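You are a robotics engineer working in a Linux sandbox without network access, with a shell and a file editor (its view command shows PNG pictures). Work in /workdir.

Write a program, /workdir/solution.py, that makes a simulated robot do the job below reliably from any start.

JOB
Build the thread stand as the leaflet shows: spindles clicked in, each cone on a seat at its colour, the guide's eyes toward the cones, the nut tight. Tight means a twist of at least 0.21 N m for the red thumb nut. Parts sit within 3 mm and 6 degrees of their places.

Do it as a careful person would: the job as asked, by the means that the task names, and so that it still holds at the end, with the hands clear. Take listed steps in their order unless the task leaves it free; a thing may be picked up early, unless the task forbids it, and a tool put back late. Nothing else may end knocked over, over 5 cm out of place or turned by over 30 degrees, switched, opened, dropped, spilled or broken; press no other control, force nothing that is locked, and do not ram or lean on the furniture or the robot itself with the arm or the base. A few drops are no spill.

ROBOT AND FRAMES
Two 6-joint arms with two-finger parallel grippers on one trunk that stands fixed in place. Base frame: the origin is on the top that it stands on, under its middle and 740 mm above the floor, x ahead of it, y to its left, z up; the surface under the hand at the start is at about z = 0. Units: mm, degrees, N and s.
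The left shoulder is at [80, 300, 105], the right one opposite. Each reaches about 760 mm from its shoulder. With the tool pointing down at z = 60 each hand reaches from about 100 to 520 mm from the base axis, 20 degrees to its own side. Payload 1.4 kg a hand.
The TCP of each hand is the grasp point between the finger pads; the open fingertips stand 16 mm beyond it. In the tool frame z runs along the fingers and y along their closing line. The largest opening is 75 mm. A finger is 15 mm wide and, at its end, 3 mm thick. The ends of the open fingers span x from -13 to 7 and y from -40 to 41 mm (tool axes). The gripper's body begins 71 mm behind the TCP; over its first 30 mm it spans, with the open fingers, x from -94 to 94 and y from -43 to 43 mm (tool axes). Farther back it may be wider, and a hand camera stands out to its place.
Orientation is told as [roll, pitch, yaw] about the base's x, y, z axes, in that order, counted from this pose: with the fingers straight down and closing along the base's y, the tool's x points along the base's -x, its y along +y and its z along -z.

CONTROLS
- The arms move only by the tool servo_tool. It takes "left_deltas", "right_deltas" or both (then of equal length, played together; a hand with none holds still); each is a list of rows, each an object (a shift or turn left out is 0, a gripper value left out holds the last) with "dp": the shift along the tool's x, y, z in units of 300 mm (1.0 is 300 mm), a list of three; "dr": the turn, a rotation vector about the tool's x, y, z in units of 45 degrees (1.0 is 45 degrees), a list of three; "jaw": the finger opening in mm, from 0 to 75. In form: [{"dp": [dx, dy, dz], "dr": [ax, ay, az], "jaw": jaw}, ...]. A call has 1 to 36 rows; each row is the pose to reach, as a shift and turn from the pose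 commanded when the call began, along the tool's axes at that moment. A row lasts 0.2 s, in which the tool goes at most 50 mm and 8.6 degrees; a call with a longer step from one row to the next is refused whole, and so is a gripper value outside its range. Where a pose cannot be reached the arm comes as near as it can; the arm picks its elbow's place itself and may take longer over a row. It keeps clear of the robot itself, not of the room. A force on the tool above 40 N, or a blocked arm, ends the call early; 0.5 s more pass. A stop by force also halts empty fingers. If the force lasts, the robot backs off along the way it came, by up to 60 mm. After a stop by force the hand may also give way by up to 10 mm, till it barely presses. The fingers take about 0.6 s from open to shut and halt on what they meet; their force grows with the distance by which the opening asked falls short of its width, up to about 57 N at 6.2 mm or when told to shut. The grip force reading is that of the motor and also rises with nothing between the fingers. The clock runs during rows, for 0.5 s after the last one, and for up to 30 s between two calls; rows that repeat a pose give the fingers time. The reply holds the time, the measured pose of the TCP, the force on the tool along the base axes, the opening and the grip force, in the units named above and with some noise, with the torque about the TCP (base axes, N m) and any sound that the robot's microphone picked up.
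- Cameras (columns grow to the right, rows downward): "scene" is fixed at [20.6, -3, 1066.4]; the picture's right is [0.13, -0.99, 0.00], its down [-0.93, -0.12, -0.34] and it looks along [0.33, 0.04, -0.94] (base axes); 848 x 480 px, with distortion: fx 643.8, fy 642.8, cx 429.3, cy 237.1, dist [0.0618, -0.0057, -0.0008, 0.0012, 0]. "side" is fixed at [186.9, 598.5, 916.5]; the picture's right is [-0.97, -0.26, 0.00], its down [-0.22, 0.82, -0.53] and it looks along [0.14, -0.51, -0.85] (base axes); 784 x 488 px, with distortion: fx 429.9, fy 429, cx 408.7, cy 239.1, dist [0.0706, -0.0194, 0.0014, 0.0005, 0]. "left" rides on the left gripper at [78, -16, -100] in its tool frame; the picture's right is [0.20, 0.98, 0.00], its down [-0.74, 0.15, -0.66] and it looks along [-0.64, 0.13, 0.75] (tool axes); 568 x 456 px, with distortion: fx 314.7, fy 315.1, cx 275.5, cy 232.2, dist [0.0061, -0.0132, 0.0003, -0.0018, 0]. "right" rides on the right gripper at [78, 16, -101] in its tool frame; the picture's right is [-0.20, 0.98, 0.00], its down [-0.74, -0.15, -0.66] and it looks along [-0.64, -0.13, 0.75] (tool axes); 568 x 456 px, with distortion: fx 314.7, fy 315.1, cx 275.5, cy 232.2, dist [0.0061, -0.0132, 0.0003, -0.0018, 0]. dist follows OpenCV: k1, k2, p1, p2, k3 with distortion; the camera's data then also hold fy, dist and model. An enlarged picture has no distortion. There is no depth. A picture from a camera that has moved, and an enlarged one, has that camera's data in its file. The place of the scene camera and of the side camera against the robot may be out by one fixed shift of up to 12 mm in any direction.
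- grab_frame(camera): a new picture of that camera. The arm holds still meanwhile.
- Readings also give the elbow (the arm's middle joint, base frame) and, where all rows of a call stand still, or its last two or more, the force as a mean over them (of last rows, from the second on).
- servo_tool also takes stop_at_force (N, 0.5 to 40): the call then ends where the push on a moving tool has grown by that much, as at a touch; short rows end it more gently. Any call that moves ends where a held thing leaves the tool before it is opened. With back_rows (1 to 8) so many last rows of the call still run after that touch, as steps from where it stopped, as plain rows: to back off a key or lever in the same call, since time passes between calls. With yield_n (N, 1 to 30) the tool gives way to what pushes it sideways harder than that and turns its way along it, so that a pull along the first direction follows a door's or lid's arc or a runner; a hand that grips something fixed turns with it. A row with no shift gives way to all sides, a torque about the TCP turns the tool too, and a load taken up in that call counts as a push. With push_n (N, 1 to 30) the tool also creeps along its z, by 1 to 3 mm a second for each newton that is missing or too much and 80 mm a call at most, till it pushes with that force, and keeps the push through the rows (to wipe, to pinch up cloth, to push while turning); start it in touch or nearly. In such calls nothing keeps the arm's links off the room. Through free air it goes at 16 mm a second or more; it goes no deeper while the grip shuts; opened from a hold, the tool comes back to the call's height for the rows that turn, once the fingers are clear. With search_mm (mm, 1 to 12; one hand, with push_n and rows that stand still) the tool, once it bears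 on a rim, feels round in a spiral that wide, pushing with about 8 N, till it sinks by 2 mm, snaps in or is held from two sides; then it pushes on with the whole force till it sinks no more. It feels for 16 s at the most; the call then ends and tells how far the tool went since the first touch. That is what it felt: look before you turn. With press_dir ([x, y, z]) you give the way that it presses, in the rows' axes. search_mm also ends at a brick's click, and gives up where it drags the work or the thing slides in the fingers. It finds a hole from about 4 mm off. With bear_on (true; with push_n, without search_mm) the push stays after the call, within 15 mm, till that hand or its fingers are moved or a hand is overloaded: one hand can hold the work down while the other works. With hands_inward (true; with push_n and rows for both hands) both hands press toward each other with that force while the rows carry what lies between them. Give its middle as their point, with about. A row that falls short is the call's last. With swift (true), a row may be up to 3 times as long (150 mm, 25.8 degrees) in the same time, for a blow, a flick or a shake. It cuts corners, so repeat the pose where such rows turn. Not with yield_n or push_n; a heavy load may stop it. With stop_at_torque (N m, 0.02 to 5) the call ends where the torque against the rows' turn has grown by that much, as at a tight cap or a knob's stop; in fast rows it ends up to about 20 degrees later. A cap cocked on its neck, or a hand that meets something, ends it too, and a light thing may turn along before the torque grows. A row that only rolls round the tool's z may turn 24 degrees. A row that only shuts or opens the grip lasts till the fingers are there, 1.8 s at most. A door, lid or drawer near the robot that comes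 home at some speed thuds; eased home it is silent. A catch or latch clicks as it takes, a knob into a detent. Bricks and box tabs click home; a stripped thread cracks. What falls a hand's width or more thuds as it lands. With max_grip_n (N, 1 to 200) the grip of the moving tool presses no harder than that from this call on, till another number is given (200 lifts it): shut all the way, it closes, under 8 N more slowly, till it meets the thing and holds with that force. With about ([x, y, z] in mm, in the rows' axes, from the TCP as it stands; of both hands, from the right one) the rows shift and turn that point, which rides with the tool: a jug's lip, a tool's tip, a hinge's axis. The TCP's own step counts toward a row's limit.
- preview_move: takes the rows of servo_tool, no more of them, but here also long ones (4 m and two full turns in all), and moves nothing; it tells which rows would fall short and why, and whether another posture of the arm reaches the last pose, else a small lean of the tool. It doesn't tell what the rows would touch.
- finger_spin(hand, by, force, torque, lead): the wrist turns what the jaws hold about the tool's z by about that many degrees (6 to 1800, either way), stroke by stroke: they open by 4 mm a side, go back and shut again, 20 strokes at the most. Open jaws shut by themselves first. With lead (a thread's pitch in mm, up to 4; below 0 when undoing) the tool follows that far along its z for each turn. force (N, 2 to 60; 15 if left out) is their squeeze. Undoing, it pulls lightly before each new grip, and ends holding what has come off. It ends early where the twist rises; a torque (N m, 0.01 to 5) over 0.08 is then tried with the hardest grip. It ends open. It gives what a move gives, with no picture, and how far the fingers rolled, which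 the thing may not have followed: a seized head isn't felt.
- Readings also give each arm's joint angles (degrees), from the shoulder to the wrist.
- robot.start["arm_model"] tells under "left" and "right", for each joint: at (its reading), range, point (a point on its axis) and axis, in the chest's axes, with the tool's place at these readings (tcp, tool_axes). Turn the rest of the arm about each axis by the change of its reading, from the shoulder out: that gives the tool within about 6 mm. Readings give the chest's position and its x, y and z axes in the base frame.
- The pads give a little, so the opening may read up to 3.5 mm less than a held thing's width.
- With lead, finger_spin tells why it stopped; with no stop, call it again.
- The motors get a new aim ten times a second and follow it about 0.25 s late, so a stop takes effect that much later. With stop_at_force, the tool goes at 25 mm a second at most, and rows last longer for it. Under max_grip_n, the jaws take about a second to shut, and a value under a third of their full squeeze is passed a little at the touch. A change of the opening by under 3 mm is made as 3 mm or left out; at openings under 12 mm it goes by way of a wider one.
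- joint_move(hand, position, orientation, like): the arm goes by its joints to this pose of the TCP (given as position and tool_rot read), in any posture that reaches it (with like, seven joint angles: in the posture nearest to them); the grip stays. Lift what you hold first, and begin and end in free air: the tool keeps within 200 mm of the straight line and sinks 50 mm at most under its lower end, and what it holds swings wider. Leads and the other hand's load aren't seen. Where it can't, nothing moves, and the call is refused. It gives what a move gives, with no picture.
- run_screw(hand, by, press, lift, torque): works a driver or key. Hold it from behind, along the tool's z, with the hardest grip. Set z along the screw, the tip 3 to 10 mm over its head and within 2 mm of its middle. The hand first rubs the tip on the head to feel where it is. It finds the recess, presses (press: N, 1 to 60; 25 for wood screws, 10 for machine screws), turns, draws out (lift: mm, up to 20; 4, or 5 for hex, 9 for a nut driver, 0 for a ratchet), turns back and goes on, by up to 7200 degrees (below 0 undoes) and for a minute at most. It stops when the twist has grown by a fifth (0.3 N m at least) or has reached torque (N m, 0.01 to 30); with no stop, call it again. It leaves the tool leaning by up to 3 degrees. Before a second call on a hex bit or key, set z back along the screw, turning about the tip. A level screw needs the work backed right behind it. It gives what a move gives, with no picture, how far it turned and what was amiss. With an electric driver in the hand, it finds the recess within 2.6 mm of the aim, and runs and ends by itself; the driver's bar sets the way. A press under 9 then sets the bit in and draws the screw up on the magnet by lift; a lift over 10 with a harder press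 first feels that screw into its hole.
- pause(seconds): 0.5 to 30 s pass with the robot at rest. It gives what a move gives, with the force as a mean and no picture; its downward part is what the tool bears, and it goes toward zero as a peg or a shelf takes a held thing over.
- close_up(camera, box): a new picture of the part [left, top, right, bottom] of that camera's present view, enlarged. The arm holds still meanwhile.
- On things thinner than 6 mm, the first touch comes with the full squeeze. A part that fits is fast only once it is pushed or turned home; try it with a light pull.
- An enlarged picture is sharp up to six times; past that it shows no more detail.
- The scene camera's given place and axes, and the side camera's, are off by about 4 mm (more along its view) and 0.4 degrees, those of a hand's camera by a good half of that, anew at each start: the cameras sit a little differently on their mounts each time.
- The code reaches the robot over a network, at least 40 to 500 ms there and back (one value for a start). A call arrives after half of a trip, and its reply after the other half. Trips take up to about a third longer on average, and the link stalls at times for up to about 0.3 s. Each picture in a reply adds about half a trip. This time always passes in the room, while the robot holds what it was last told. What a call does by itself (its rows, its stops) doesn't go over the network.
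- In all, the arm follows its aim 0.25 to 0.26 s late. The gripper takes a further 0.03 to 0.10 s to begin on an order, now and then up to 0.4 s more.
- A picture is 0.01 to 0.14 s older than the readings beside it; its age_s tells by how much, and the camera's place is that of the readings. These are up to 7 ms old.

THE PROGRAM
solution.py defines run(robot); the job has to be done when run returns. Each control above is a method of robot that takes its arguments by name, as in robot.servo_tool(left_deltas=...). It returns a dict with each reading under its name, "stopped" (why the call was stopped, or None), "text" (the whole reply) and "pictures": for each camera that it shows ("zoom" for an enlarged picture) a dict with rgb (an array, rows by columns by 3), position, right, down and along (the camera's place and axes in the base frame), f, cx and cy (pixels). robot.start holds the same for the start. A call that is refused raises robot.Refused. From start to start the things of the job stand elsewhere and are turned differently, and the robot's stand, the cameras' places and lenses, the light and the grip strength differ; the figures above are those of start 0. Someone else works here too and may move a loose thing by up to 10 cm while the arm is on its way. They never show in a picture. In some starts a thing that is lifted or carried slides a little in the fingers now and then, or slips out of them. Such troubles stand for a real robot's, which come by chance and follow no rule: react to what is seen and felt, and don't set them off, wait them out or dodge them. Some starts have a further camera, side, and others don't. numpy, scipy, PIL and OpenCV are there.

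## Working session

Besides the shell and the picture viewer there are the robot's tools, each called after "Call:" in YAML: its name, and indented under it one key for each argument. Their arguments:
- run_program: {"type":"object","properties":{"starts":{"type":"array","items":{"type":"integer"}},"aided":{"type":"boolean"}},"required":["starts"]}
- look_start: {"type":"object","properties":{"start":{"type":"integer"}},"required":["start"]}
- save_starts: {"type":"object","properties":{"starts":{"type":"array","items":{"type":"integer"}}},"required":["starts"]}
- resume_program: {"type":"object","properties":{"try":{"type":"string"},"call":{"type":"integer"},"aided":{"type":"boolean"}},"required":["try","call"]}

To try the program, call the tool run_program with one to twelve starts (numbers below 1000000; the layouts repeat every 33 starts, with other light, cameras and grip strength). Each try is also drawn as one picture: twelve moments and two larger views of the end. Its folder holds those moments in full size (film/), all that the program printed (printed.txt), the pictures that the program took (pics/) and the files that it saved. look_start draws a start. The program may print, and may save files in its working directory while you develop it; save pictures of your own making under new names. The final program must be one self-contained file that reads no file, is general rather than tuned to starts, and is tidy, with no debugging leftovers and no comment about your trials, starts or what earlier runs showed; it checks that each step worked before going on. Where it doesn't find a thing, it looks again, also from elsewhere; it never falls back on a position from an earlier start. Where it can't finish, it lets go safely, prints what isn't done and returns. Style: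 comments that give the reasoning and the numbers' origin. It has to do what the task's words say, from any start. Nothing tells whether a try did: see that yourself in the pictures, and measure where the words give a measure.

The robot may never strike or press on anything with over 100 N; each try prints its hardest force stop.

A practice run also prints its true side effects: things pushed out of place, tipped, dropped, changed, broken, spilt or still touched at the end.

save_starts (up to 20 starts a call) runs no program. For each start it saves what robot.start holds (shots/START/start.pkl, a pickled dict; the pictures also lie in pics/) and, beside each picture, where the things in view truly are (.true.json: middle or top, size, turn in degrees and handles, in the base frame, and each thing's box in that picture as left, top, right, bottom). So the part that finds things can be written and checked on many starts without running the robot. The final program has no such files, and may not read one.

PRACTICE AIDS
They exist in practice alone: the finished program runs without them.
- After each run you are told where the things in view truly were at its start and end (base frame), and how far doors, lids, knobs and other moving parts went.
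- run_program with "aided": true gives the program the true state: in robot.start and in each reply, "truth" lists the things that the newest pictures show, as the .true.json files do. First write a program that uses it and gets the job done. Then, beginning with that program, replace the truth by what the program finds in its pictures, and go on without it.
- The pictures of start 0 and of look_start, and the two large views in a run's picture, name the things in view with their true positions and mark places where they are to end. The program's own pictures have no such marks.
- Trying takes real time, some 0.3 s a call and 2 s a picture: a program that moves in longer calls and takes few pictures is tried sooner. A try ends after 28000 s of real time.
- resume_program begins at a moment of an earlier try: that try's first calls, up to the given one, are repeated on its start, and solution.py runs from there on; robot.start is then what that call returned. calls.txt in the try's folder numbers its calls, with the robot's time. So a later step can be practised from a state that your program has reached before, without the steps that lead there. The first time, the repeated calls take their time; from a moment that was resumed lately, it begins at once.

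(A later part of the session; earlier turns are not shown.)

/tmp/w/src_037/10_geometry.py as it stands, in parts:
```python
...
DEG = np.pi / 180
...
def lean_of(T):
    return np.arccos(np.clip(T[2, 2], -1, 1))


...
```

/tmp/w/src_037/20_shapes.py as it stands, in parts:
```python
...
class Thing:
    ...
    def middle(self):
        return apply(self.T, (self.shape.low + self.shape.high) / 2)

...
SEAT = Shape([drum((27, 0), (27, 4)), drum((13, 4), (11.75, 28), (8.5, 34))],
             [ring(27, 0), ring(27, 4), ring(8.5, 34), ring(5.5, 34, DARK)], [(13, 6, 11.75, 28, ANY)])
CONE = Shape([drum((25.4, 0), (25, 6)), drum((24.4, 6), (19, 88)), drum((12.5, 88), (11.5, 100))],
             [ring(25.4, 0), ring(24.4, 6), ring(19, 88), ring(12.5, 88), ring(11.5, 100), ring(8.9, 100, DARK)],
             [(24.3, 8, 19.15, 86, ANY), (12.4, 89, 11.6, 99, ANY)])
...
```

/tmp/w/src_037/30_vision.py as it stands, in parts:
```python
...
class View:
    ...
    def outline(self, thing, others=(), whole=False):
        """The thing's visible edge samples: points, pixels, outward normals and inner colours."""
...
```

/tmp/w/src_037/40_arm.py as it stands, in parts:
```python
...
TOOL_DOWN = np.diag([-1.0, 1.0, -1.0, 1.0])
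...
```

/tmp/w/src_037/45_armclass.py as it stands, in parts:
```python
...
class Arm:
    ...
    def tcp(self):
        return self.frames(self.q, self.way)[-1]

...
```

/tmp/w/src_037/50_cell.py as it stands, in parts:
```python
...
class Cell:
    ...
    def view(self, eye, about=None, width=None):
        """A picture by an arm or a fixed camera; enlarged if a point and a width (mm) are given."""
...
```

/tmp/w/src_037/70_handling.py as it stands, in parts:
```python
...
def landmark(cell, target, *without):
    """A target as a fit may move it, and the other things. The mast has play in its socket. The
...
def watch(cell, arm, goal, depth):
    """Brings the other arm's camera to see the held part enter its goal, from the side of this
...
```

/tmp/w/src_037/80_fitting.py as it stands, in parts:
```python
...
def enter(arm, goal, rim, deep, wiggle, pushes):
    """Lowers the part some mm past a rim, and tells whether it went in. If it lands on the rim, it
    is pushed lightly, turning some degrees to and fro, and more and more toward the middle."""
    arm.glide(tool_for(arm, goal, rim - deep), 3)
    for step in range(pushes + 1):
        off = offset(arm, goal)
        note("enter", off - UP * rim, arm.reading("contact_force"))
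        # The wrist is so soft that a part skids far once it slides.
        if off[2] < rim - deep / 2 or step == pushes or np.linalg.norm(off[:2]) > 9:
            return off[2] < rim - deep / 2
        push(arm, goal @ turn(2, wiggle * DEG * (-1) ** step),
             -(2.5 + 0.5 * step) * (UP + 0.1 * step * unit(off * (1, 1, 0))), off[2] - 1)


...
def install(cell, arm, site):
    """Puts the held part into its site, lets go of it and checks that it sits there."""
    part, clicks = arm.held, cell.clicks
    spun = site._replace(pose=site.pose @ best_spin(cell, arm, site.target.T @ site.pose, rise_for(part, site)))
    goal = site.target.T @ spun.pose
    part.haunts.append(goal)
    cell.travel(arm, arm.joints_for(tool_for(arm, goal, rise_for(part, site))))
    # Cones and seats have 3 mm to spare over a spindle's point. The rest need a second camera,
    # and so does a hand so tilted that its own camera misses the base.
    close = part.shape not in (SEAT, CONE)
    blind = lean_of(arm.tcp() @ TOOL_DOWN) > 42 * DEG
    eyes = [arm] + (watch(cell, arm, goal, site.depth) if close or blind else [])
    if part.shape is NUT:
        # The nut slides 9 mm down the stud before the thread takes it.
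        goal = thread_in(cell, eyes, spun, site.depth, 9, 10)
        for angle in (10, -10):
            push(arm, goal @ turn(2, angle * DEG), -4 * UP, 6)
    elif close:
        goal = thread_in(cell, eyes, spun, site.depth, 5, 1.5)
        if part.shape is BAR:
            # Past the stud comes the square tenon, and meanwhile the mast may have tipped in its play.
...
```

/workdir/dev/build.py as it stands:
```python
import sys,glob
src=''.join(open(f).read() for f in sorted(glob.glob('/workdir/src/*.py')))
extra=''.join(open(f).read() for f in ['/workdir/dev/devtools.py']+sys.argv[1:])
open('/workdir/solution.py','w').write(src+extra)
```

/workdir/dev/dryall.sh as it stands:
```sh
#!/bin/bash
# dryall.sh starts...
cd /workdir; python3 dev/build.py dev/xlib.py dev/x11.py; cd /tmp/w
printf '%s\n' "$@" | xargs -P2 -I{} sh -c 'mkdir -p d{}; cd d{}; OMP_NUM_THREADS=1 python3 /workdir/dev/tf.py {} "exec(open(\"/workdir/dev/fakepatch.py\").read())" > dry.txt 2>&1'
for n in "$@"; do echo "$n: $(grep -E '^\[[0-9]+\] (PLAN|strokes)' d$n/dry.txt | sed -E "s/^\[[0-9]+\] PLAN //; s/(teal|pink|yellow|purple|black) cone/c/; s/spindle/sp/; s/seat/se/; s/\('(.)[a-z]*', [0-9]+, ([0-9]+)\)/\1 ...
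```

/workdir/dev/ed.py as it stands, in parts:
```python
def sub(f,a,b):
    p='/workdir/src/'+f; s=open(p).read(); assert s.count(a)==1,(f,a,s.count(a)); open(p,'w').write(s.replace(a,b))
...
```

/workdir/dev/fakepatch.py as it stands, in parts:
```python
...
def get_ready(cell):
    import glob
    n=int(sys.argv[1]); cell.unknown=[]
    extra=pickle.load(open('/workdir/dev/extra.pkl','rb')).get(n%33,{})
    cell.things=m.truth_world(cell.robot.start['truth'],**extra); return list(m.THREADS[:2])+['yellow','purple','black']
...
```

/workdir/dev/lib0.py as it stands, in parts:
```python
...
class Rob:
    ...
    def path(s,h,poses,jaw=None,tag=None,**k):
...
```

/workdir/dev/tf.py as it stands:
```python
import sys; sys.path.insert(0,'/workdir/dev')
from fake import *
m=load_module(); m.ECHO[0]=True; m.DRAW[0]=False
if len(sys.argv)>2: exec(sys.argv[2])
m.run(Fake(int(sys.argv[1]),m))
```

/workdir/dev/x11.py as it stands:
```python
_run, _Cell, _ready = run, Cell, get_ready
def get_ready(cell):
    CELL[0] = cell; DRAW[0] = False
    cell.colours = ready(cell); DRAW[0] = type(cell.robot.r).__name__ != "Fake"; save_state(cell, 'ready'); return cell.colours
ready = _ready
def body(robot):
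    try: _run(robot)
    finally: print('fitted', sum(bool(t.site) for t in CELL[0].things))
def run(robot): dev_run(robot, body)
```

```bash
cd /workdir; show(){ awk -F'[][]' -v a=$2 -v b=$3 '$2>=a && $2<=b' runs/037_start$1/notes.txt | grep -E '^\[' | grep -vE "inspect|at grip|likely| hyp " | cut -c1-${4:-215}; }; echo == 48; show 48 178 250; echo == 56; show 56 160 194
```

```text
== 48
[178]    | heard: snap
[178] press 22 rot[-0.05  0.71  0.03] mm[-1.81  0.21 -2.53] [ 0.8  1.6 19.7]
[183] measure <spindle [ 343.7 -177.5    7.2] lean 0.5 yaw -90.7 sup 0.93/121> <base [ 366.8 -105.7    0.7] lean 0.1 yaw -90.7 sup 0.96/364> rot[-0.21  0.34 -0.  ] mm[-0.28 -0.08 -0.1 ] ov_012.jpg
[185] STATE spindle clock 405
[185] PLAN spindle 5.34 [('right', 10, 50)]
[192] shut 8.70 56.9 rot[-0.19 -0.2  -0.02] mm[0.43 0.02 1.29]
[193] lifted 8.70 [-4.6 -0.6 -3.3]
[198] work <spindle [344.2 -36.5  30.2] lean 1.2 yaw 43.7 sup 0.93/185> <base [ 367.  -106.7   -0.8] lean 0.2 yaw -90.8 sup 0.96/503> rot[-0.03 -0.    0.01] mm[ 0.4   0.39 -0.68] rot[-0.1  -0.12 -0.1 ] mm[ 0.27 -1.2
[204] lined up rot[0.01 0.23 0.06] mm[-0.24  0.22  0.21]
[206] work <spindle [345.4 -34.4  21.4] lean 0.2 yaw 44.3 sup 0.93/179> <base [ 366.8 -106.8   -0.4] lean 0.2 yaw -90.8 sup 0.98/152> rot[-0.05  0.06 -0.  ] mm[-0.31 -0.24  0.14] rot[-0.14 -0.14 -0.09] mm[ 0.03 -1.4
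[206] lined up rot[0.   0.31 0.04] mm[-0.28  0.16  0.04]
[207] enter [-0.15 -0.06 -5.51] [ 0.8 -0.4  1.8]
[208] press 10 rot[ 0.08  0.49 -0.03] mm[-1.89  1.45 -1.33] [-1.8 -1.2 13.3]
[209] press 14 rot[0.36 0.48 0.02] mm[-1.8   2.6  -2.55] [-3.2 -3.5 14.3]
[210] press 18 rot[0.7  0.23 0.29] mm[-1.38  3.84 -4.78] [-4.6 -3.4 16.8]
[211] press 22 rot[0.89 0.31 0.37] mm[-1.91  4.6  -9.31] [-2.6 -2.6 17.5]
[216] measure <spindle [344.7 -34.7   7. ] lean 0.2 yaw -90.6 sup 0.90/109> <base [ 366.6 -106.5   -1.4] lean 0.1 yaw -90.6 sup 0.95/123> rot[-0.1   0.01 -0.  ] mm[-0.78 -0.52  2.02] ov_017.jpg
[216] TROUBLE the spindle has not clicked in Traceback (most recent call last):
[216] PLAN spindle 0.34 [('left', 10, 10)]
[226] shut 8.70 56.8 rot[-0.25  0.11 -0.31] mm[ 0.24 -0.76 -0.4 ]
[227] lifted 8.70 [-6.9  7.1 -5.5]
[231] work <spindle [345.7 -31.4  28.8] lean 0.7 yaw -105.2 sup 0.90/157> <base [ 366.5 -105.6    0.6] lean 0.1 yaw -90.6 sup 0.99/447> rot[ 0.04 -0.   -0.01] mm[-0.04  0.17 -0.7 ] rot[0.1  0.05 0.02] mm[-0.22 -0.19
[232] lined up rot[-0.01  0.26 -0.23] mm[-0.33 -0.29 -2.06]
[234] work <spindle [345.  -33.7  20.5] lean 0.2 yaw -105.9 sup 0.90/144> <base [ 367.1 -105.5    0.8] lean 0.1 yaw -90.6 sup 1.00/122> rot[-0.15 -0.07  0.  ] mm[-0.   -0.06 -0.2 ] rot[0.04 0.03 0.03] mm[ 0.39 -0.07
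[243] lined up rot[0.39 0.01 0.33] mm[-0.15  0.89 -0.58]
[244] enter [-0.56  0.5  -9.66] [ 5.  -7.7  1.4]
[245] press 10 rot[0.38 0.38 0.03] mm[-0.96  0.85 -1.3 ] [ 3.3 -3.6 11.6]
[246] press 14 rot[0.37 0.44 0.  ] mm[-1.35  0.99 -2.37] [-1.6  1.5 11.4]
[247] press 18 rot[0.41 0.48 0.02] mm[-1.43  1.06 -2.97] [ 1.2 -1.3 18.7]
[248] press 22 rot[0.42 0.53 0.01] mm[-1.34  0.86 -3.57] [-1.8  1.9 18.2]
[249]    | heard: snap
[249] press 26 rot[0.6  0.73 0.01] mm[-2.07  1.44 -5.66] [ 0.4 -0.1 21.7]
== 56
[164] work <spindle [356.7  61.4  27. ] lean 1.3 yaw 53.1 sup 0.88/161> <base [364.6 -80.8  -0.3] lean 0.1 yaw -96.2 sup 1.00/167> rot[ 0.02  0.02 -0.01] mm[ 0.59  0.56 -0.43] rot[-0.06 -0.11 -0.05] mm[ 0.2  -1.3  -
[172] lined up rot[-0.1  -0.1   0.23] mm[0.26 0.26 0.56]
[174] work <spindle [358.6  65.   22. ] lean 0.3 yaw 54.0 sup 0.87/159> <base [364.2 -80.7  -0.2] lean 0.2 yaw -96.3 sup 1.00/79> rot[ 0.01 -0.03  0.01] mm[ 0.04  0.   -0.05] rot[-0.16  0.04 -0.1 ] mm[-0.21 -1.21 -0
[182] lined up rot[-0.12 -0.08  0.39] mm[-0.26 -0.33  0.62]
[183] enter [ 0.41  0.32 -1.71] [1.4 0.  2.8]
[184] enter [-1.   -0.36 -5.29] [0.5 0.3 1.5]
[185] press 10 rot[-0.17  0.17  0.41] mm[-1.38 -0.37 -1.44] [-0.2 -0.9 10.5]
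[186] press 14 rot[-0.03  0.07  0.31] mm[-1.6  -0.81 -2.66] [-1.2 -2.  15.2]
[187] press 18 rot[-0.11  0.13  0.37] mm[-2.48 -0.67 -3.83] [-2.2 -3.9 18.9]
[188] press 22 rot[-0.49  0.48  0.39] mm[-3.71 -2.06 -9.47] [-3.2 -4.3 20.7]
[193] measure <spindle [357.8  64.5   7.5] lean 0.2 yaw -96.2 sup 0.83/101> <base [364.4 -80.8  -0.3] lean 0.1 yaw -96.2 sup 0.83/30> rot[-0.09 -0.02  0.  ] mm[-0.15 -0.18  1.52] ov_015.jpg
[193] TROUBLE the spindle has not clicked in Traceback (most recent call last):
[193] PLAN spindle 0.14 [('left', 10, 10)]
```

```bash
cd /workdir; show(){ awk -F'[][]' -v a=$2 -v b=$3 '$2>=a && $2<=b' runs/037_start$1/notes.txt | grep -E '^\[' | grep -vE "inspect|likely| hyp " | cut -c1-${4:-250}; }; echo == 52; show 52 150 189 160; show 52 525 625
```

```text
== 52
[152] measure <spindle [ 336.7 -160.2    6.6] lean 0.9 yaw -73.7 sup 0.87/113> <base [338.3 -84.7   0.4] lean 0.1 yaw -73.7 sup 0.94/339> rot[-0.3   0.76 -0.  ]
[154] STATE spindle clock 376
[154] PLAN spindle 5.20 [('right', 10, 50)]
[163] at grip rot[ 0.07  0.   -0.25] mm[-0.53  0.03  2.04]
[164] shut 8.80 52.8 rot[ 0.07  0.03 -0.21] mm[-0.46 -0.03  2.07]
[165] lifted 8.80 [-5.3 -1.  -3.1]
[171] work <spindle [276.1  44.6  27.9] lean 1.0 yaw 60.8 sup 0.90/168> <base [338.3 -85.2   0.2] lean 0.2 yaw -73.8 sup 0.96/182> rot[ 0.2  -0.05 -0.01] mm[ 0.
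[175] lined up rot[ 0.08 -0.01  0.32] mm[-0.21  0.06 -0.12]
[177] work <spindle [276.7  46.9  22. ] lean 0.1 yaw 61.6 sup 0.90/167> <base [338.4 -85.5   0.2] lean 0.1 yaw -73.8 sup 1.00/76> rot[-0.17  0.06  0.01] mm[ 0.0
[177] lined up rot[ 0.01 -0.04  0.34] mm[-0.36  0.33 -0.22]
[178] enter [ 0.66 -0.07 -1.67] [0.3 1.6 3.2]
[179] enter [-1.23 -0.56 -5.44] [-0.2  0.4  1. ]
[180] press 10 rot[-0.09  0.3   0.64] mm[-1.82  0.02 -1.3 ] [-1.6 -1.9 11.1]
[181] press 14 rot[0.18 0.3  0.49] mm[-2.1   0.18 -2.51] [-1.5 -3.2 14.3]
[182] press 18 rot[0.61 0.17 0.49] mm[-1.53  1.85 -3.59] [-1.6 -4.5 17.9]
[183] press 22 rot[0.47 0.4  0.48] mm[-1.84  2.11 -9.1 ] [-3.6 -4.4 18.6]
[188] measure <spindle [275.5  45.7   8.2] lean 1.1 yaw -73.6 sup 0.80/98> <base [338.2 -84.8  -0.1] lean 0.1 yaw -73.6 sup 1.00/33> rot[ 0.8  -0.59  0.  ] mm[-
[188] TROUBLE the spindle has not clicked in Traceback (most recent call last):
[188] PLAN spindle 0.21 [('right', 10, 10)]
[528] measure <teal cone [275.4  49.2  25.3] lean 0.1 yaw -73.7 sup 0.91/216> <base [338.3 -84.3   0.2] lean 0.1 yaw -73.7 sup 0.99/138> rot[-0.02  0.05  0.  ] mm[-1.31  1.49 -0.16] ov_070.jpg
[528] STATE teal cone clock 1109
[528] PLAN mast 0.82 [('right', 14, 30)]
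[535] at grip rot[ 0.05  0.23 -0.15] mm[ 0.11  0.28 -1.35]
[536] shut 13.30 53.0 rot[-0.02  0.19 -0.13] mm[ 0.31  0.06 -1.58]
[537] lifted 13.30 [-5.8  3.9 -5.4]
[542] work <mast [374.4 -78.2  50.8] lean 1.2 yaw -73.6 sup 0.94/132> <base [338.6 -84.7   0.2] lean 0.1 yaw -73.7 sup 0.92/98> rot[-0.22 -0.12  0.16] mm[ 1.14 -0.05  0.3 ] rot[ 0.02 -0.09  0.05] mm[0.16 0.24 0.16] ov_073.jpg
[549] lined up rot[ 0.02  0.29 -0.06] mm[ 0.1  -0.07 -1.6 ]
[551] work <mast [376.3 -73.6  41.4] lean 0.3 yaw -73.8 sup 0.86/100> <base [338.  -85.6   1.2] lean 0.1 yaw -73.7 sup 0.91/69> rot[ 0.06  0.1  -0.06] mm[-0.84 -0.01 -1.21] rot[-0.11  0.04  0.06] mm[-0.44 -0.61  1.21] ov_074.jpg
[553] lined up rot[-0.06  0.03 -0.11] mm[-0.16 -0.35  1.73]
[554] enter [-2.42 -1.84 -1.83] [2.7 1.5 3.7]
[555] enter [-2.59 -2.01 -2.61] [-1.7 -0.4  2.4]
[556] lower [13.39  4.4  28.52] [-0.5  0.2 11.4]
[557] lower [12.14  5.15 15.55] [-0.1  0.6  6.3]
[558] lower [12.2   5.52 13.62] [ 0.3 -0.5  9.4]
[559] down rot[ 0.85 -2.16 -0.26] mm[11.03  4.04 14.38] [-2.7 -1.4 -0.7]
[559] TROUBLE the mast is stuck on its way down Traceback (most recent call last):
[560] lifted 13.30 [-1.9 -1.9 -4. ]
[560] PLAN mast 1.29 [('right', 14, 30)]
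[567] work <mast [367.7 -79.3  51.7] lean 4.7 yaw -73.2 sup 0.94/117> <base [338.8 -84.9   0. ] lean 0.1 yaw -73.8 sup 0.92/99> rot[-0.74  3.63  0.39] mm[-6.77 -1.31  2.96] rot[-0.02 -0.09 -0.04] mm[0.32 0.08 0.01] ov_075.jpg
[577] lined up rot[-0.42  0.2   0.4 ] mm[-0.94 -0.11 -0.76]
[579] work <mast [375.8 -73.9  43.1] lean 0.5 yaw -73.5 sup 0.93/93> <base [338.3 -84.7   0.3] lean 0.1 yaw -73.7 sup 0.96/76> rot[ 0.03  0.14 -0.14] mm[-0.47 -0.06 -0.16] rot[-0.04 -0.1  -0.  ] mm[-0.18  0.26  0.3 ] ov_076.jpg
[581] lined up rot[-0.31  0.25  0.25] mm[-0.48 -0.03 -1.01]
[582] enter [ 0.82 -0.96 -8.13] [2.1 2.3 0.4]
[583] lower [-0.18 -0.53  4.43] [2.8 2.1 1.1]
[584] lower [-0.29 -0.2   0.65] [3.6 2.1 1. ]
[585] down rot[-0.07  0.13  0.01] mm[-0.73 -0.36 -0.4 ] [0.3 0.8 5.3]
[589] measure <mast [376.9 -73.8   6.1] lean 0.7 yaw -72.7 sup 0.82/121> <base [338.6 -85.2   0.1] lean 0.0 yaw -73.7 sup 1.00/18> rot[-0.24 -0.63  1.  ] mm[-0.06  0.14 -0.5 ] ov_077.jpg
[591] STATE mast clock 1218
[591] PLAN relay bar 14.56 10.39 ['left'] [360. 300.]
[603] at grip rot[ 0.25 -0.06 -0.04] mm[ 0.08 -0.12 -0.06]
[604] shut 19.40 53.2 rot[ 0.4  -0.2  -0.04] mm[ 0.42 -0.13  1.47]
[605] lifted 19.00 [-6.5  3.7 -3.8]
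[607] lower [-0.91  0.1   4.22] [ 2.5 -0.7  4.8]
[608] lower [-0.97  0.28  3.7 ] [2.2 0.5 7.3]
[609] down rot[ 0.04 -0.03 -0.29] mm[-1.09  0.01  4.1 ] [1.3 0.7 4. ]
[612] PLAN bar 3.09 [('left', 20, 41)]
[618] at grip rot[-0.18  0.03 -0.06] mm[-0.42 -0.35 -0.3 ]
[619] shut 19.00 53.3 rot[-0.09  0.15 -0.08] mm[-0.48 -0.2  -0.75]
[620]    | stopped in row 9 (left hand): the held thing left the tool; the commanded pose is now the measured one
[621] TROUBLE the bar has slipped out of the fingers e 1945, in lift
```

```bash
cd /workdir; python3 - <<'EOF'
import re,glob,numpy as np,collections
S=collections.defaultdict(list)
for f in sorted(glob.glob('runs/03[467]_*/notes.txt')):
    name=None; seq=[]
    for l in open(f):
        m=re.match(r'\[(\d+)\] work <([\w ]+?) \[',l)
        if m and not seq: name=m[2].split()[-1]
        m=re.match(r'\[(\d+)\] enter \[(.*?)\]',l)
        if m: v=np.array(m[2].split(),float); seq.append(f"{np.hypot(*v[:2]):.1f}/{v[2]:.1f}"); n=m[1]
        elif seq and l[0]=='[' and '|' not in l:
            nxt=l.split()[1]
            if nxt=='lower': v=np.array(l.split('[')[2].split(']')[0].split(),float); nxt=f'L{np.hypot(*v[:2]):.1f}'
            S[name].append((f[5:8]+f[14:-10],n,seq,nxt)); seq=[]
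for k in ('mast','bar','nut'):
    print('==',k); print(' | '.join(f"{a[3:]} {' '.join(s)} {x[:5]}" for a,n,s,x in S[k]))
print('== spindle (multi)'); print(' | '.join(f"{a[3:]} {' '.join(s)} {x[:5]}" for a,n,s,x in S['spindle'] if len(s)>1 or float(s[0].split('/')[0])>1.6 or float(s[0].split('/')[1])>-4), len(S['spindle']))
for k in ('seat','cone'):
    print('==',k,len(S[k])); print(' | '.join(f"{a[3:]} {' '.join(s)} {x[:5]}" for a,n,s,x in S[k] if len(s)>1 or x[0]!='L' or float(x[1:])>4))
EOF
```

```text
== mast
113 0.6/-4.3 L1.0 | 45 0.7/-5.4 L1.3 | 50 0.9/-6.9 L1.5 | 54 0.8/-3.6 L1.2 | 75 2.7/-0.7 2.5/-0.9 2.2/-0.4 2.1/-0.6 work | 75 1.5/-4.9 L2.0 | 66 0.9/-6.6 L0.8 | 68 4.2/-5.3 L4.2 | 70 0.5/-7.8 L0.8 | 77 0.2/-5.2 L0.2 | 79 0.7/-4.8 L1.0 | 88 0.2/-4.7 L0.6 | 88 1.2/-4.0 L1.3 | 100 0.5/-5.6 L0.5 | 102 1.7/-0.5 1.4/-0.4 1.3/-1.4 0.2/-1.2 work | 102 0.6/-6.6 L0.6 | 48 0.6/-4.8 L1.1 | 51 1.0/-5.8 L0.3 | 52 3.0/-1.8 3.3/-2.6 L14.1 | 52 1.3/-8.1 L0.6 | 53 0.7/-4.9 L0.7 | 56 0.9/-9.8 L0.8
== bar
113 0.3/-9.8 work | 113 1.1/-0.1 1.8/-0.5 3.3/-1.0 4.0/-0.8 work | 113 0.7/-0.2 1.2/-0.4 3.0/-0.9 3.4/-0.8 work | 113 0.3/-2.0 0.5/-2.0 2.8/-2.4 3.1/-2.3 6.5/-2.6 5.4/-2.2 9.7/-12.7 down | 45 2.4/-13.3 work | 45 2.8/-1.4 1.9/-1.9 1.9/-13.4 down | 50 0.9/-11.2 work | 50 1.0/-11.6 down | 54 1.6/-7.9 work | 54 1.2/-6.6 L1.3 | 75 1.9/-17.5 work | 75 0.6/-12.6 down | 66 1.0/-8.6 work | 66 1.0/-11.6 down | 70 0.5/-17.9 work | 70 2.2/14.3 2.4/13.7 1.9/13.3 4.7/13.3 work | 70 0.4/-11.4 down | 77 0.3/-7.2 work | 77 0.7/-7.5 L1.2 | 79 2.5/-7.0 work | 79 0.5/-7.8 L1.0 | 88 1.8/-6.3 work | 88 0.7/-5.8 L0.2 | 100 2.0/-6.6 work | 100 0.9/-8.8 down | 102 0.4/-11.0 work | 102 0.3/-11.8 down | 48 0.5/-5.7 work | 48 1.3/-3.8 L0.7 | 51 1.9/-4.3 work | 51 1.2/-8.6 down | 52 1.2/-13.7 work | 52 1.4/-11.7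 down | 53 0.7/-5.9 work | 53 1.4/-7.9 L0.9 | 56 1.3/-9.3 work | 56 1.2/-10.3 down
== nut
113 0.4/-9.4 STATE | 45 0.8/-8.0 STATE | 50 1.3/-9.0 STATE | 54 0.7/-7.4 STATE | 75 0.8/-8.8 STATE | 66 0.7/-9.7 STATE | 70 0.3/-6.8 STATE | 77 0.4/-10.2 STATE | 79 1.0/-9.1 STATE | 88 7.9/0.2 4.9/0.2 2.1/0.6 3.2/0.2 work | 88 1.2/-8.8 STATE | 100 0.8/-9.7 STATE | 102 0.6/-8.8 STATE | 48 0.2/-9.0 STATE | 51 0.7/-9.6 STATE | 52 0.8/-9.0 STATE | 53 0.2/-9.2 STATE | 56 4.5/-0.2 3.0/-7.2 STATE
== spindle (multi)
113 0.8/-3.9 press | 113 1.6/-0.8 1.8/-0.8 1.7/-0.8 1.6/-0.8 work | 45 0.9/-1.6 1.0/-4.0 press | 45 0.6/-1.7 0.9/-3.8 press | 50 0.1/-3.9 press | 55 0.6/-0.8 0.3/-0.7 0.7/-0.6 2.2/-1.4 work | 68 0.2/-3.9 press | 68 0.7/-3.3 press | 70 1.9/-0.5 2.3/-0.6 2.1/-0.7 2.2/-0.7 work | 77 2.7/-0.5 2.9/-0.3 2.7/-0.3 2.8/-0.3 work | 79 0.8/-3.0 press | 79 1.8/-0.6 1.9/-0.6 1.9/-0.6 1.8/-0.6 work | 88 0.8/-1.7 2.4/-5.3 press | 88 0.6/-3.8 press | 100 0.7/-3.4 press | 100 0.5/-2.6 press | 51 0.5/-2.6 press | 51 2.0/-0.4 1.7/-0.3 1.5/-0.4 1.6/-0.7 work | 51 1.4/-0.6 1.0/-3.8 press | 52 0.7/-1.7 1.4/-5.4 press | 56 0.5/-1.7 1.1/-5.3 press | 56 0.3/-2.5 press 107
== seat 96

== cone 90
54 0.2/-10.5 L4.2 | 68 4.4/-18.6 L4.2 | 77 2.3/-12.9 L4.8 | 77 1.5/-12.1 L4.4 | 79 3.5/-22.4 L5.2 | 52 2.1/-18.4 L5.1
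```

```bash
cd /workdir; show(){ awk -F'[][]' -v a=$2 -v b=$3 '$2>=a && $2<=b' runs/037_start$1/notes.txt | grep -E '^\[' | grep -vE "inspect|likely| hyp " | cut -c1-${4:-250}; }; show 101 366 386 200; grep -h "PLAN" runs/036_start68/notes.txt | grep -E "black" | cut -c1-150; grep -A12 "^\[412\] PLAN\|^\[379\] TROUBLE" runs/037_start101/notes.txt | grep -v "^\[" | head -12
```

```text
[370] at grip rot[-0.24 -0.13 -0.25] mm[-0.02 -0.61 -1.62]
[371] shut 39.90 15.5 rot[-0.3  -0.29 -0.33] mm[ 0.37 -0.71 -1.51]
[372] lifted 37.60 [-0.7 -0.8 -2.3]
[374] work <black cone [512.5 -60.6 101.3] lean 5.7 yaw -48.3 sup 0.48/91> <base [374.6 -67.2   0. ] lean 0.0 yaw 11.9 sup 0.00/0> rot[-1.96  4.64 -0.21] mm[ -4.58  -2.73 -11.51] rot[0. 0. 0.] mm[0. 0
[375] work <black cone [515.3 -59.   95.2] lean 0.3 yaw -48.1 sup 0.91/187> <base [374.6 -67.2   0. ] lean 0.0 yaw 11.9 sup 0.00/0> rot[ 0.24 -0.21 -0.05] mm[ -1.79  -1.11 -17.67] rot[0. 0. 0.] mm[0. 
[375] TROUBLE the black cone and its place do not show clearly solution.py", line 2087, in thread_in
[376] lifted 37.60 [-5.6 -2.6 -3.8]
[376] PLAN black cone 1.17 [('right', 41, 35)]
[378] work <black cone [515.8 -63.  100.9] lean 7.9 yaw -33.8 sup 0.45/83> <base [375.2 -67.1   0.2] lean 0.0 yaw 11.9 sup 1.00/3> rot[-4.43  5.15 -0.14] mm[-2.74 -3.51 -7.84] rot[ 0.01 -0.02 -0.02] m
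[379] work <black cone [517.  -61.1  91.1] lean 0.9 yaw -33.5 sup 0.89/183> <base [375.2 -67.1   0.2] lean 0.0 yaw 11.9 sup 1.00/3> rot[ 0.24 -0.2  -0.03] mm[ -1.57  -1.59 -17.65] rot[ 0.01 -0.02 -0.0
[379] TROUBLE the right arm cannot reach along that line spun, site.depth, 10, 0, (260,), 1))
[380] lifted 37.60 [-2.6  0.2 -1.9]
[380] PLAN black cone 8.38 [('right', 41, 34), ('left', 45, 84), ('right', 40, 35)]
[383] offered <black cone [340.2  -9.1 409.6] lean 95.7 yaw -72.3 sup 0.82/127> rot[ 0.09 -0.05  0.66] mm[-0.82  1.47 -0.09] ov_052.jpg
[385] offered <black cone [340.5  -9.1 409.1] lean 95.6 yaw -72.2 sup 0.80/137> rot[-0.08  0.16 -0.32] mm[ 0.26 -0.13 -0.32] ov_053.jpg
[415] PLAN black cone 0.41 [('right', 40, 35)]
               ~~~~~~~~~^^^^^^^^^^^^^^^^^^^^^^^^^^^^^^^^^^^^^^^^^^^^^^^^
  File "solution.py", line 2087, in thread_in
    goal = line_up(cell, eyes, site, rim, widths, within)
  File "solution.py", line 2064, in line_up
    arm.glide(T, 10)
    ~~~~~~~~~^^^^^^^
  File "solution.py", line 890, in glide
    self.follow(self.line_to(T, pace), jaw)
                ~~~~~~~~~~~~^^^^^^^^^
  File "solution.py", line 883, in line_to
    raise Trouble(f"the {self.name} arm cannot reach along that line")
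<run_path>.Trouble: the right arm cannot reach along that line
```

```bash
cd /workdir; cat > /tmp/w/e3.py <<'EOF'
import sys; sys.path.insert(0,'/workdir/dev')
from ed import *
sub('80_fitting.py','''    # and so does a hand so tilted that its own camera misses the base.
    close = part.shape not in (SEAT, CONE)
    blind = lean_of(arm.tcp() @ TOOL_DOWN) > 42 * DEG
    eyes = [arm] + (watch(cell, arm, goal, site.depth) if close or blind else [])
''','''    # and so do a new attempt and a hand whose own camera sees little of the base.
    close, (target, others) = part.shape not in (SEAT, CONE), landmark(cell, site.target)
    watched = close or cell.whim or len(cell.view(arm, part.middle(), 260).outline(target, [part, *others])[0]) < 40
    eyes = [arm] + (watch(cell, arm, goal, site.depth) if watched else [])
''')
sub('80_fitting.py','''        # The wrist is so soft that a part skids far once it slides.
        if off[2] < rim - deep / 2 or step == pushes or np.linalg.norm(off[:2]) > 9:
            return off[2] < rim - deep / 2
''','''        # The wrist is so soft that a part skids far once it slides. One that has gone about as far
        # aside as down is on the rim rather than in the hole.
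        aside = np.linalg.norm(off[:2])
        inside = rim - off[2] > max(deep / 2, 1.5 * aside)
        if inside or step == pushes or aside > 9:
            return inside
''')
EOF
python3 /tmp/w/e3.py; cat dev/fakepatch.py | head -60; for s in 100 102 48 51 52 53 56; do echo "== $s: $(grep -E "^\[[0-9]+\] (swing|nut |strokes)" runs/037_start$s/notes.txt | grep -E " nut <" | tail -1 | cut -c1-210)"; done
```

```text
import os
m.sight_offered=lambda *a:None
m.sight_standing=lambda cell,arm,part,drift,reach:drift
_j=m.Arm.jaws
def jaws(s,opening,rows=4,**k):
    _j(s,opening if opening>0 or 'max_grip_n' not in k else W[0],rows)
W=[10]; m.Arm.jaws=jaws
_p=m.take_hold
def take_hold(cell,arm,part,G): W[0]=G.width; _p(cell,arm,part,G)
m.take_hold=take_hold
m.sight_work=lambda cell,eyes,target,*a: target
_c=m.click_home
def click_home(arm,goal):
    arm.cell.robot.r.state['text']='heard: snap'; _c(arm,goal); arm.cell.robot.r.state['text']=''
m.click_home=click_home
m.measure=lambda cell,arm,part,site:0
def look(s): s.height=0; s.askew=-2
m.Strokes.look=look
m.Strokes.tighten=lambda s,free:None
m.save_state=lambda *a:None
def get_ready(cell):
    import glob
    n=int(sys.argv[1]); cell.unknown=[]
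    extra=pickle.load(open('/workdir/dev/extra.pkl','rb')).get(n%33,{})
    cell.things=m.truth_world(cell.robot.start['truth'],**extra); return list(m.THREADS[:2])+['yellow','purple','black']
m.ready=get_ready
_t=m.Cell.travel
def travel(cell,arm,goal,opening=None):
    try: _t(cell,arm,goal,opening)
    except m.Trouble as e:
        if 'no free way' in str(e):
            np=m.np; print('NOWAY',arm.name,(arm.q/m.DEG).round(),(goal/m.DEG).round(),'held',arm.held and arm.held.name,'other',(cell.other(arm).q/m.DEG).round())
            for d in list(m.itertools.islice(cell.detours(arm,goal),6)):
                rows=cell.rows_through(arm,[arm.q,*d,goal]); print('NOWAY  ',cell.room(arm,np.vstack([arm.q,rows]),opening).round().astype(int).tolist())
        raise
m.Cell.travel=travel
def look_over(cell,low,high,times): return []
if os.environ.get('DROPFAKE'):
    def refind(cell,thing):
        T=next(m.free_spots(cell,thing,cell.standing(thing))); thing.T=T@m.turn(2,1.)@m.resting(thing.shape,m.RESTS[thing.shape][-1] if thing.shape in (m.SPINDLE,m.MAST,m.CONE) else 0)
    m.refind=refind
== 100: [721] nut <nut [269.1  29.4 183.3] lean 0.3 yaw -59.8 sup 0.91/74> <bar [269.1  29.6 170.8] lean 0.2 yaw -59.8 sup 0.87/200> [ 0.11 -0.06  0.51] ov_092.jpg
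== 102: [787] nut <nut [ 218.1 -206.5  184.1] lean 0.2 yaw 88.6 sup 0.83/77> <bar [ 218.3 -206.7  171.3] lean 0.1 yaw 88.6 sup 0.90/103> [0.15 0.17 0.8 ] ov_099.jpg
== 48: [816] nut <nut [ 406.8 -106.   183.9] lean 0.3 yaw -91.5 sup 0.97/77> <bar [ 406.5 -105.7  171.2] lean 0.1 yaw -91.5 sup 0.79/142> [0.25 0.3  0.69] ov_101.jpg
== 51: [783] nut <nut [269.4 -81.6 184.3] lean 0.7 yaw -179.6 sup 0.93/75> <bar [269.4 -82.  171.8] lean 0.9 yaw -179.6 sup 0.79/150> [ 0.08 -0.18  0.55] ov_098.jpg
== 52: [853] nut <nut [376.3 -74.2 183.8] lean 0.3 yaw -74.7 sup 0.95/76> <bar [375.9 -74.  171.1] lean 0.2 yaw -74.7 sup 0.80/174> [0.24 0.28 0.72] ov_103.jpg
== 53: [727] nut <nut [ 260.8 -169.3  184.1] lean 0.4 yaw 177.1 sup 0.88/70> <bar [ 261.  -169.5  171.3] lean 0.3 yaw 177.1 sup 0.79/152> [ 0.16 -0.14  0.81] ov_091.jpg
== 56: [760] nut <nut [404.4 -83.4 183.2] lean 0.2 yaw -97.1 sup 0.93/74> <bar [404.5 -83.4 170.4] lean 0.1 yaw -97.1 sup 0.79/92> [-0.02 -0.12  0.8 ] ov_097.jpg
```

View /workdir/runs/037_start52/film.png

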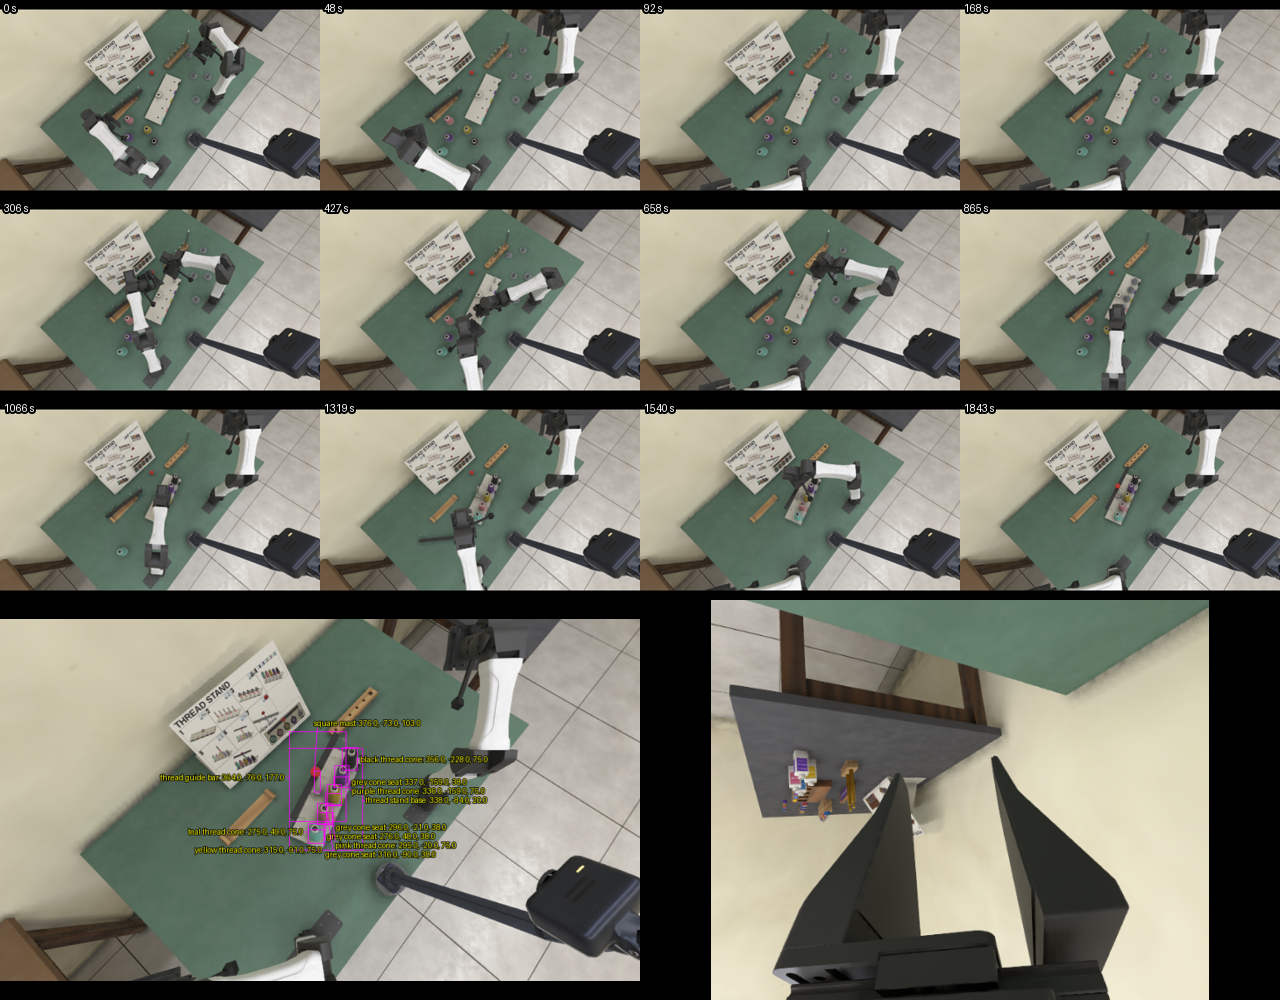

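```bash
cd /workdir; bash dev/dryall.sh 2 25 | cut -c1-600
```

```text
2: sp 1.5 r30|sp 0.8 r20|sp 5.2 r50|sp 0.7 r10|sp 0.6 r20|se 2.6 r30|se 2.2 r20|se 1.7 r10|se 3.0 r0|se 1.8 r10|c 0.3 r35|c 1.0 l45|c 0.0 r25|c 0.0 r25|c 0.0 l25|mast 0.9 r30|relay bar 10.2 4.3 'left' 360. 180.|bar 2.2 r35|nut 1.6 r26|strokes r 342.5 432.5|turn bar 6 np.float64(1.4), np.float64(1.6), np.float64(1.7)| fitted 18 calls 739 clock 1121 real 113 cpu 109 
25: sp 0.7 r10|sp 1.6 r30|sp 0.5 r10|sp 0.8 r20|sp 5.0 r60|se 3.0 r10|se 3.0 r30|se 1.7 r10|se 2.1 r20|se 2.2 r20|c 0.3 l35|c 0.0 l25|c 0.0 l25|c 0.0 l25|c 0.0 l25|mast 0.9 r30|bar 3.4 l41|nut 2.7 r32|strokes r 85.0 175.0|turn bar 6 np.float64(2.0), np.float64(2.1), np.float64(2.2)| fitted 18 calls 695 clock 1067 real 83 cpu 79 
```

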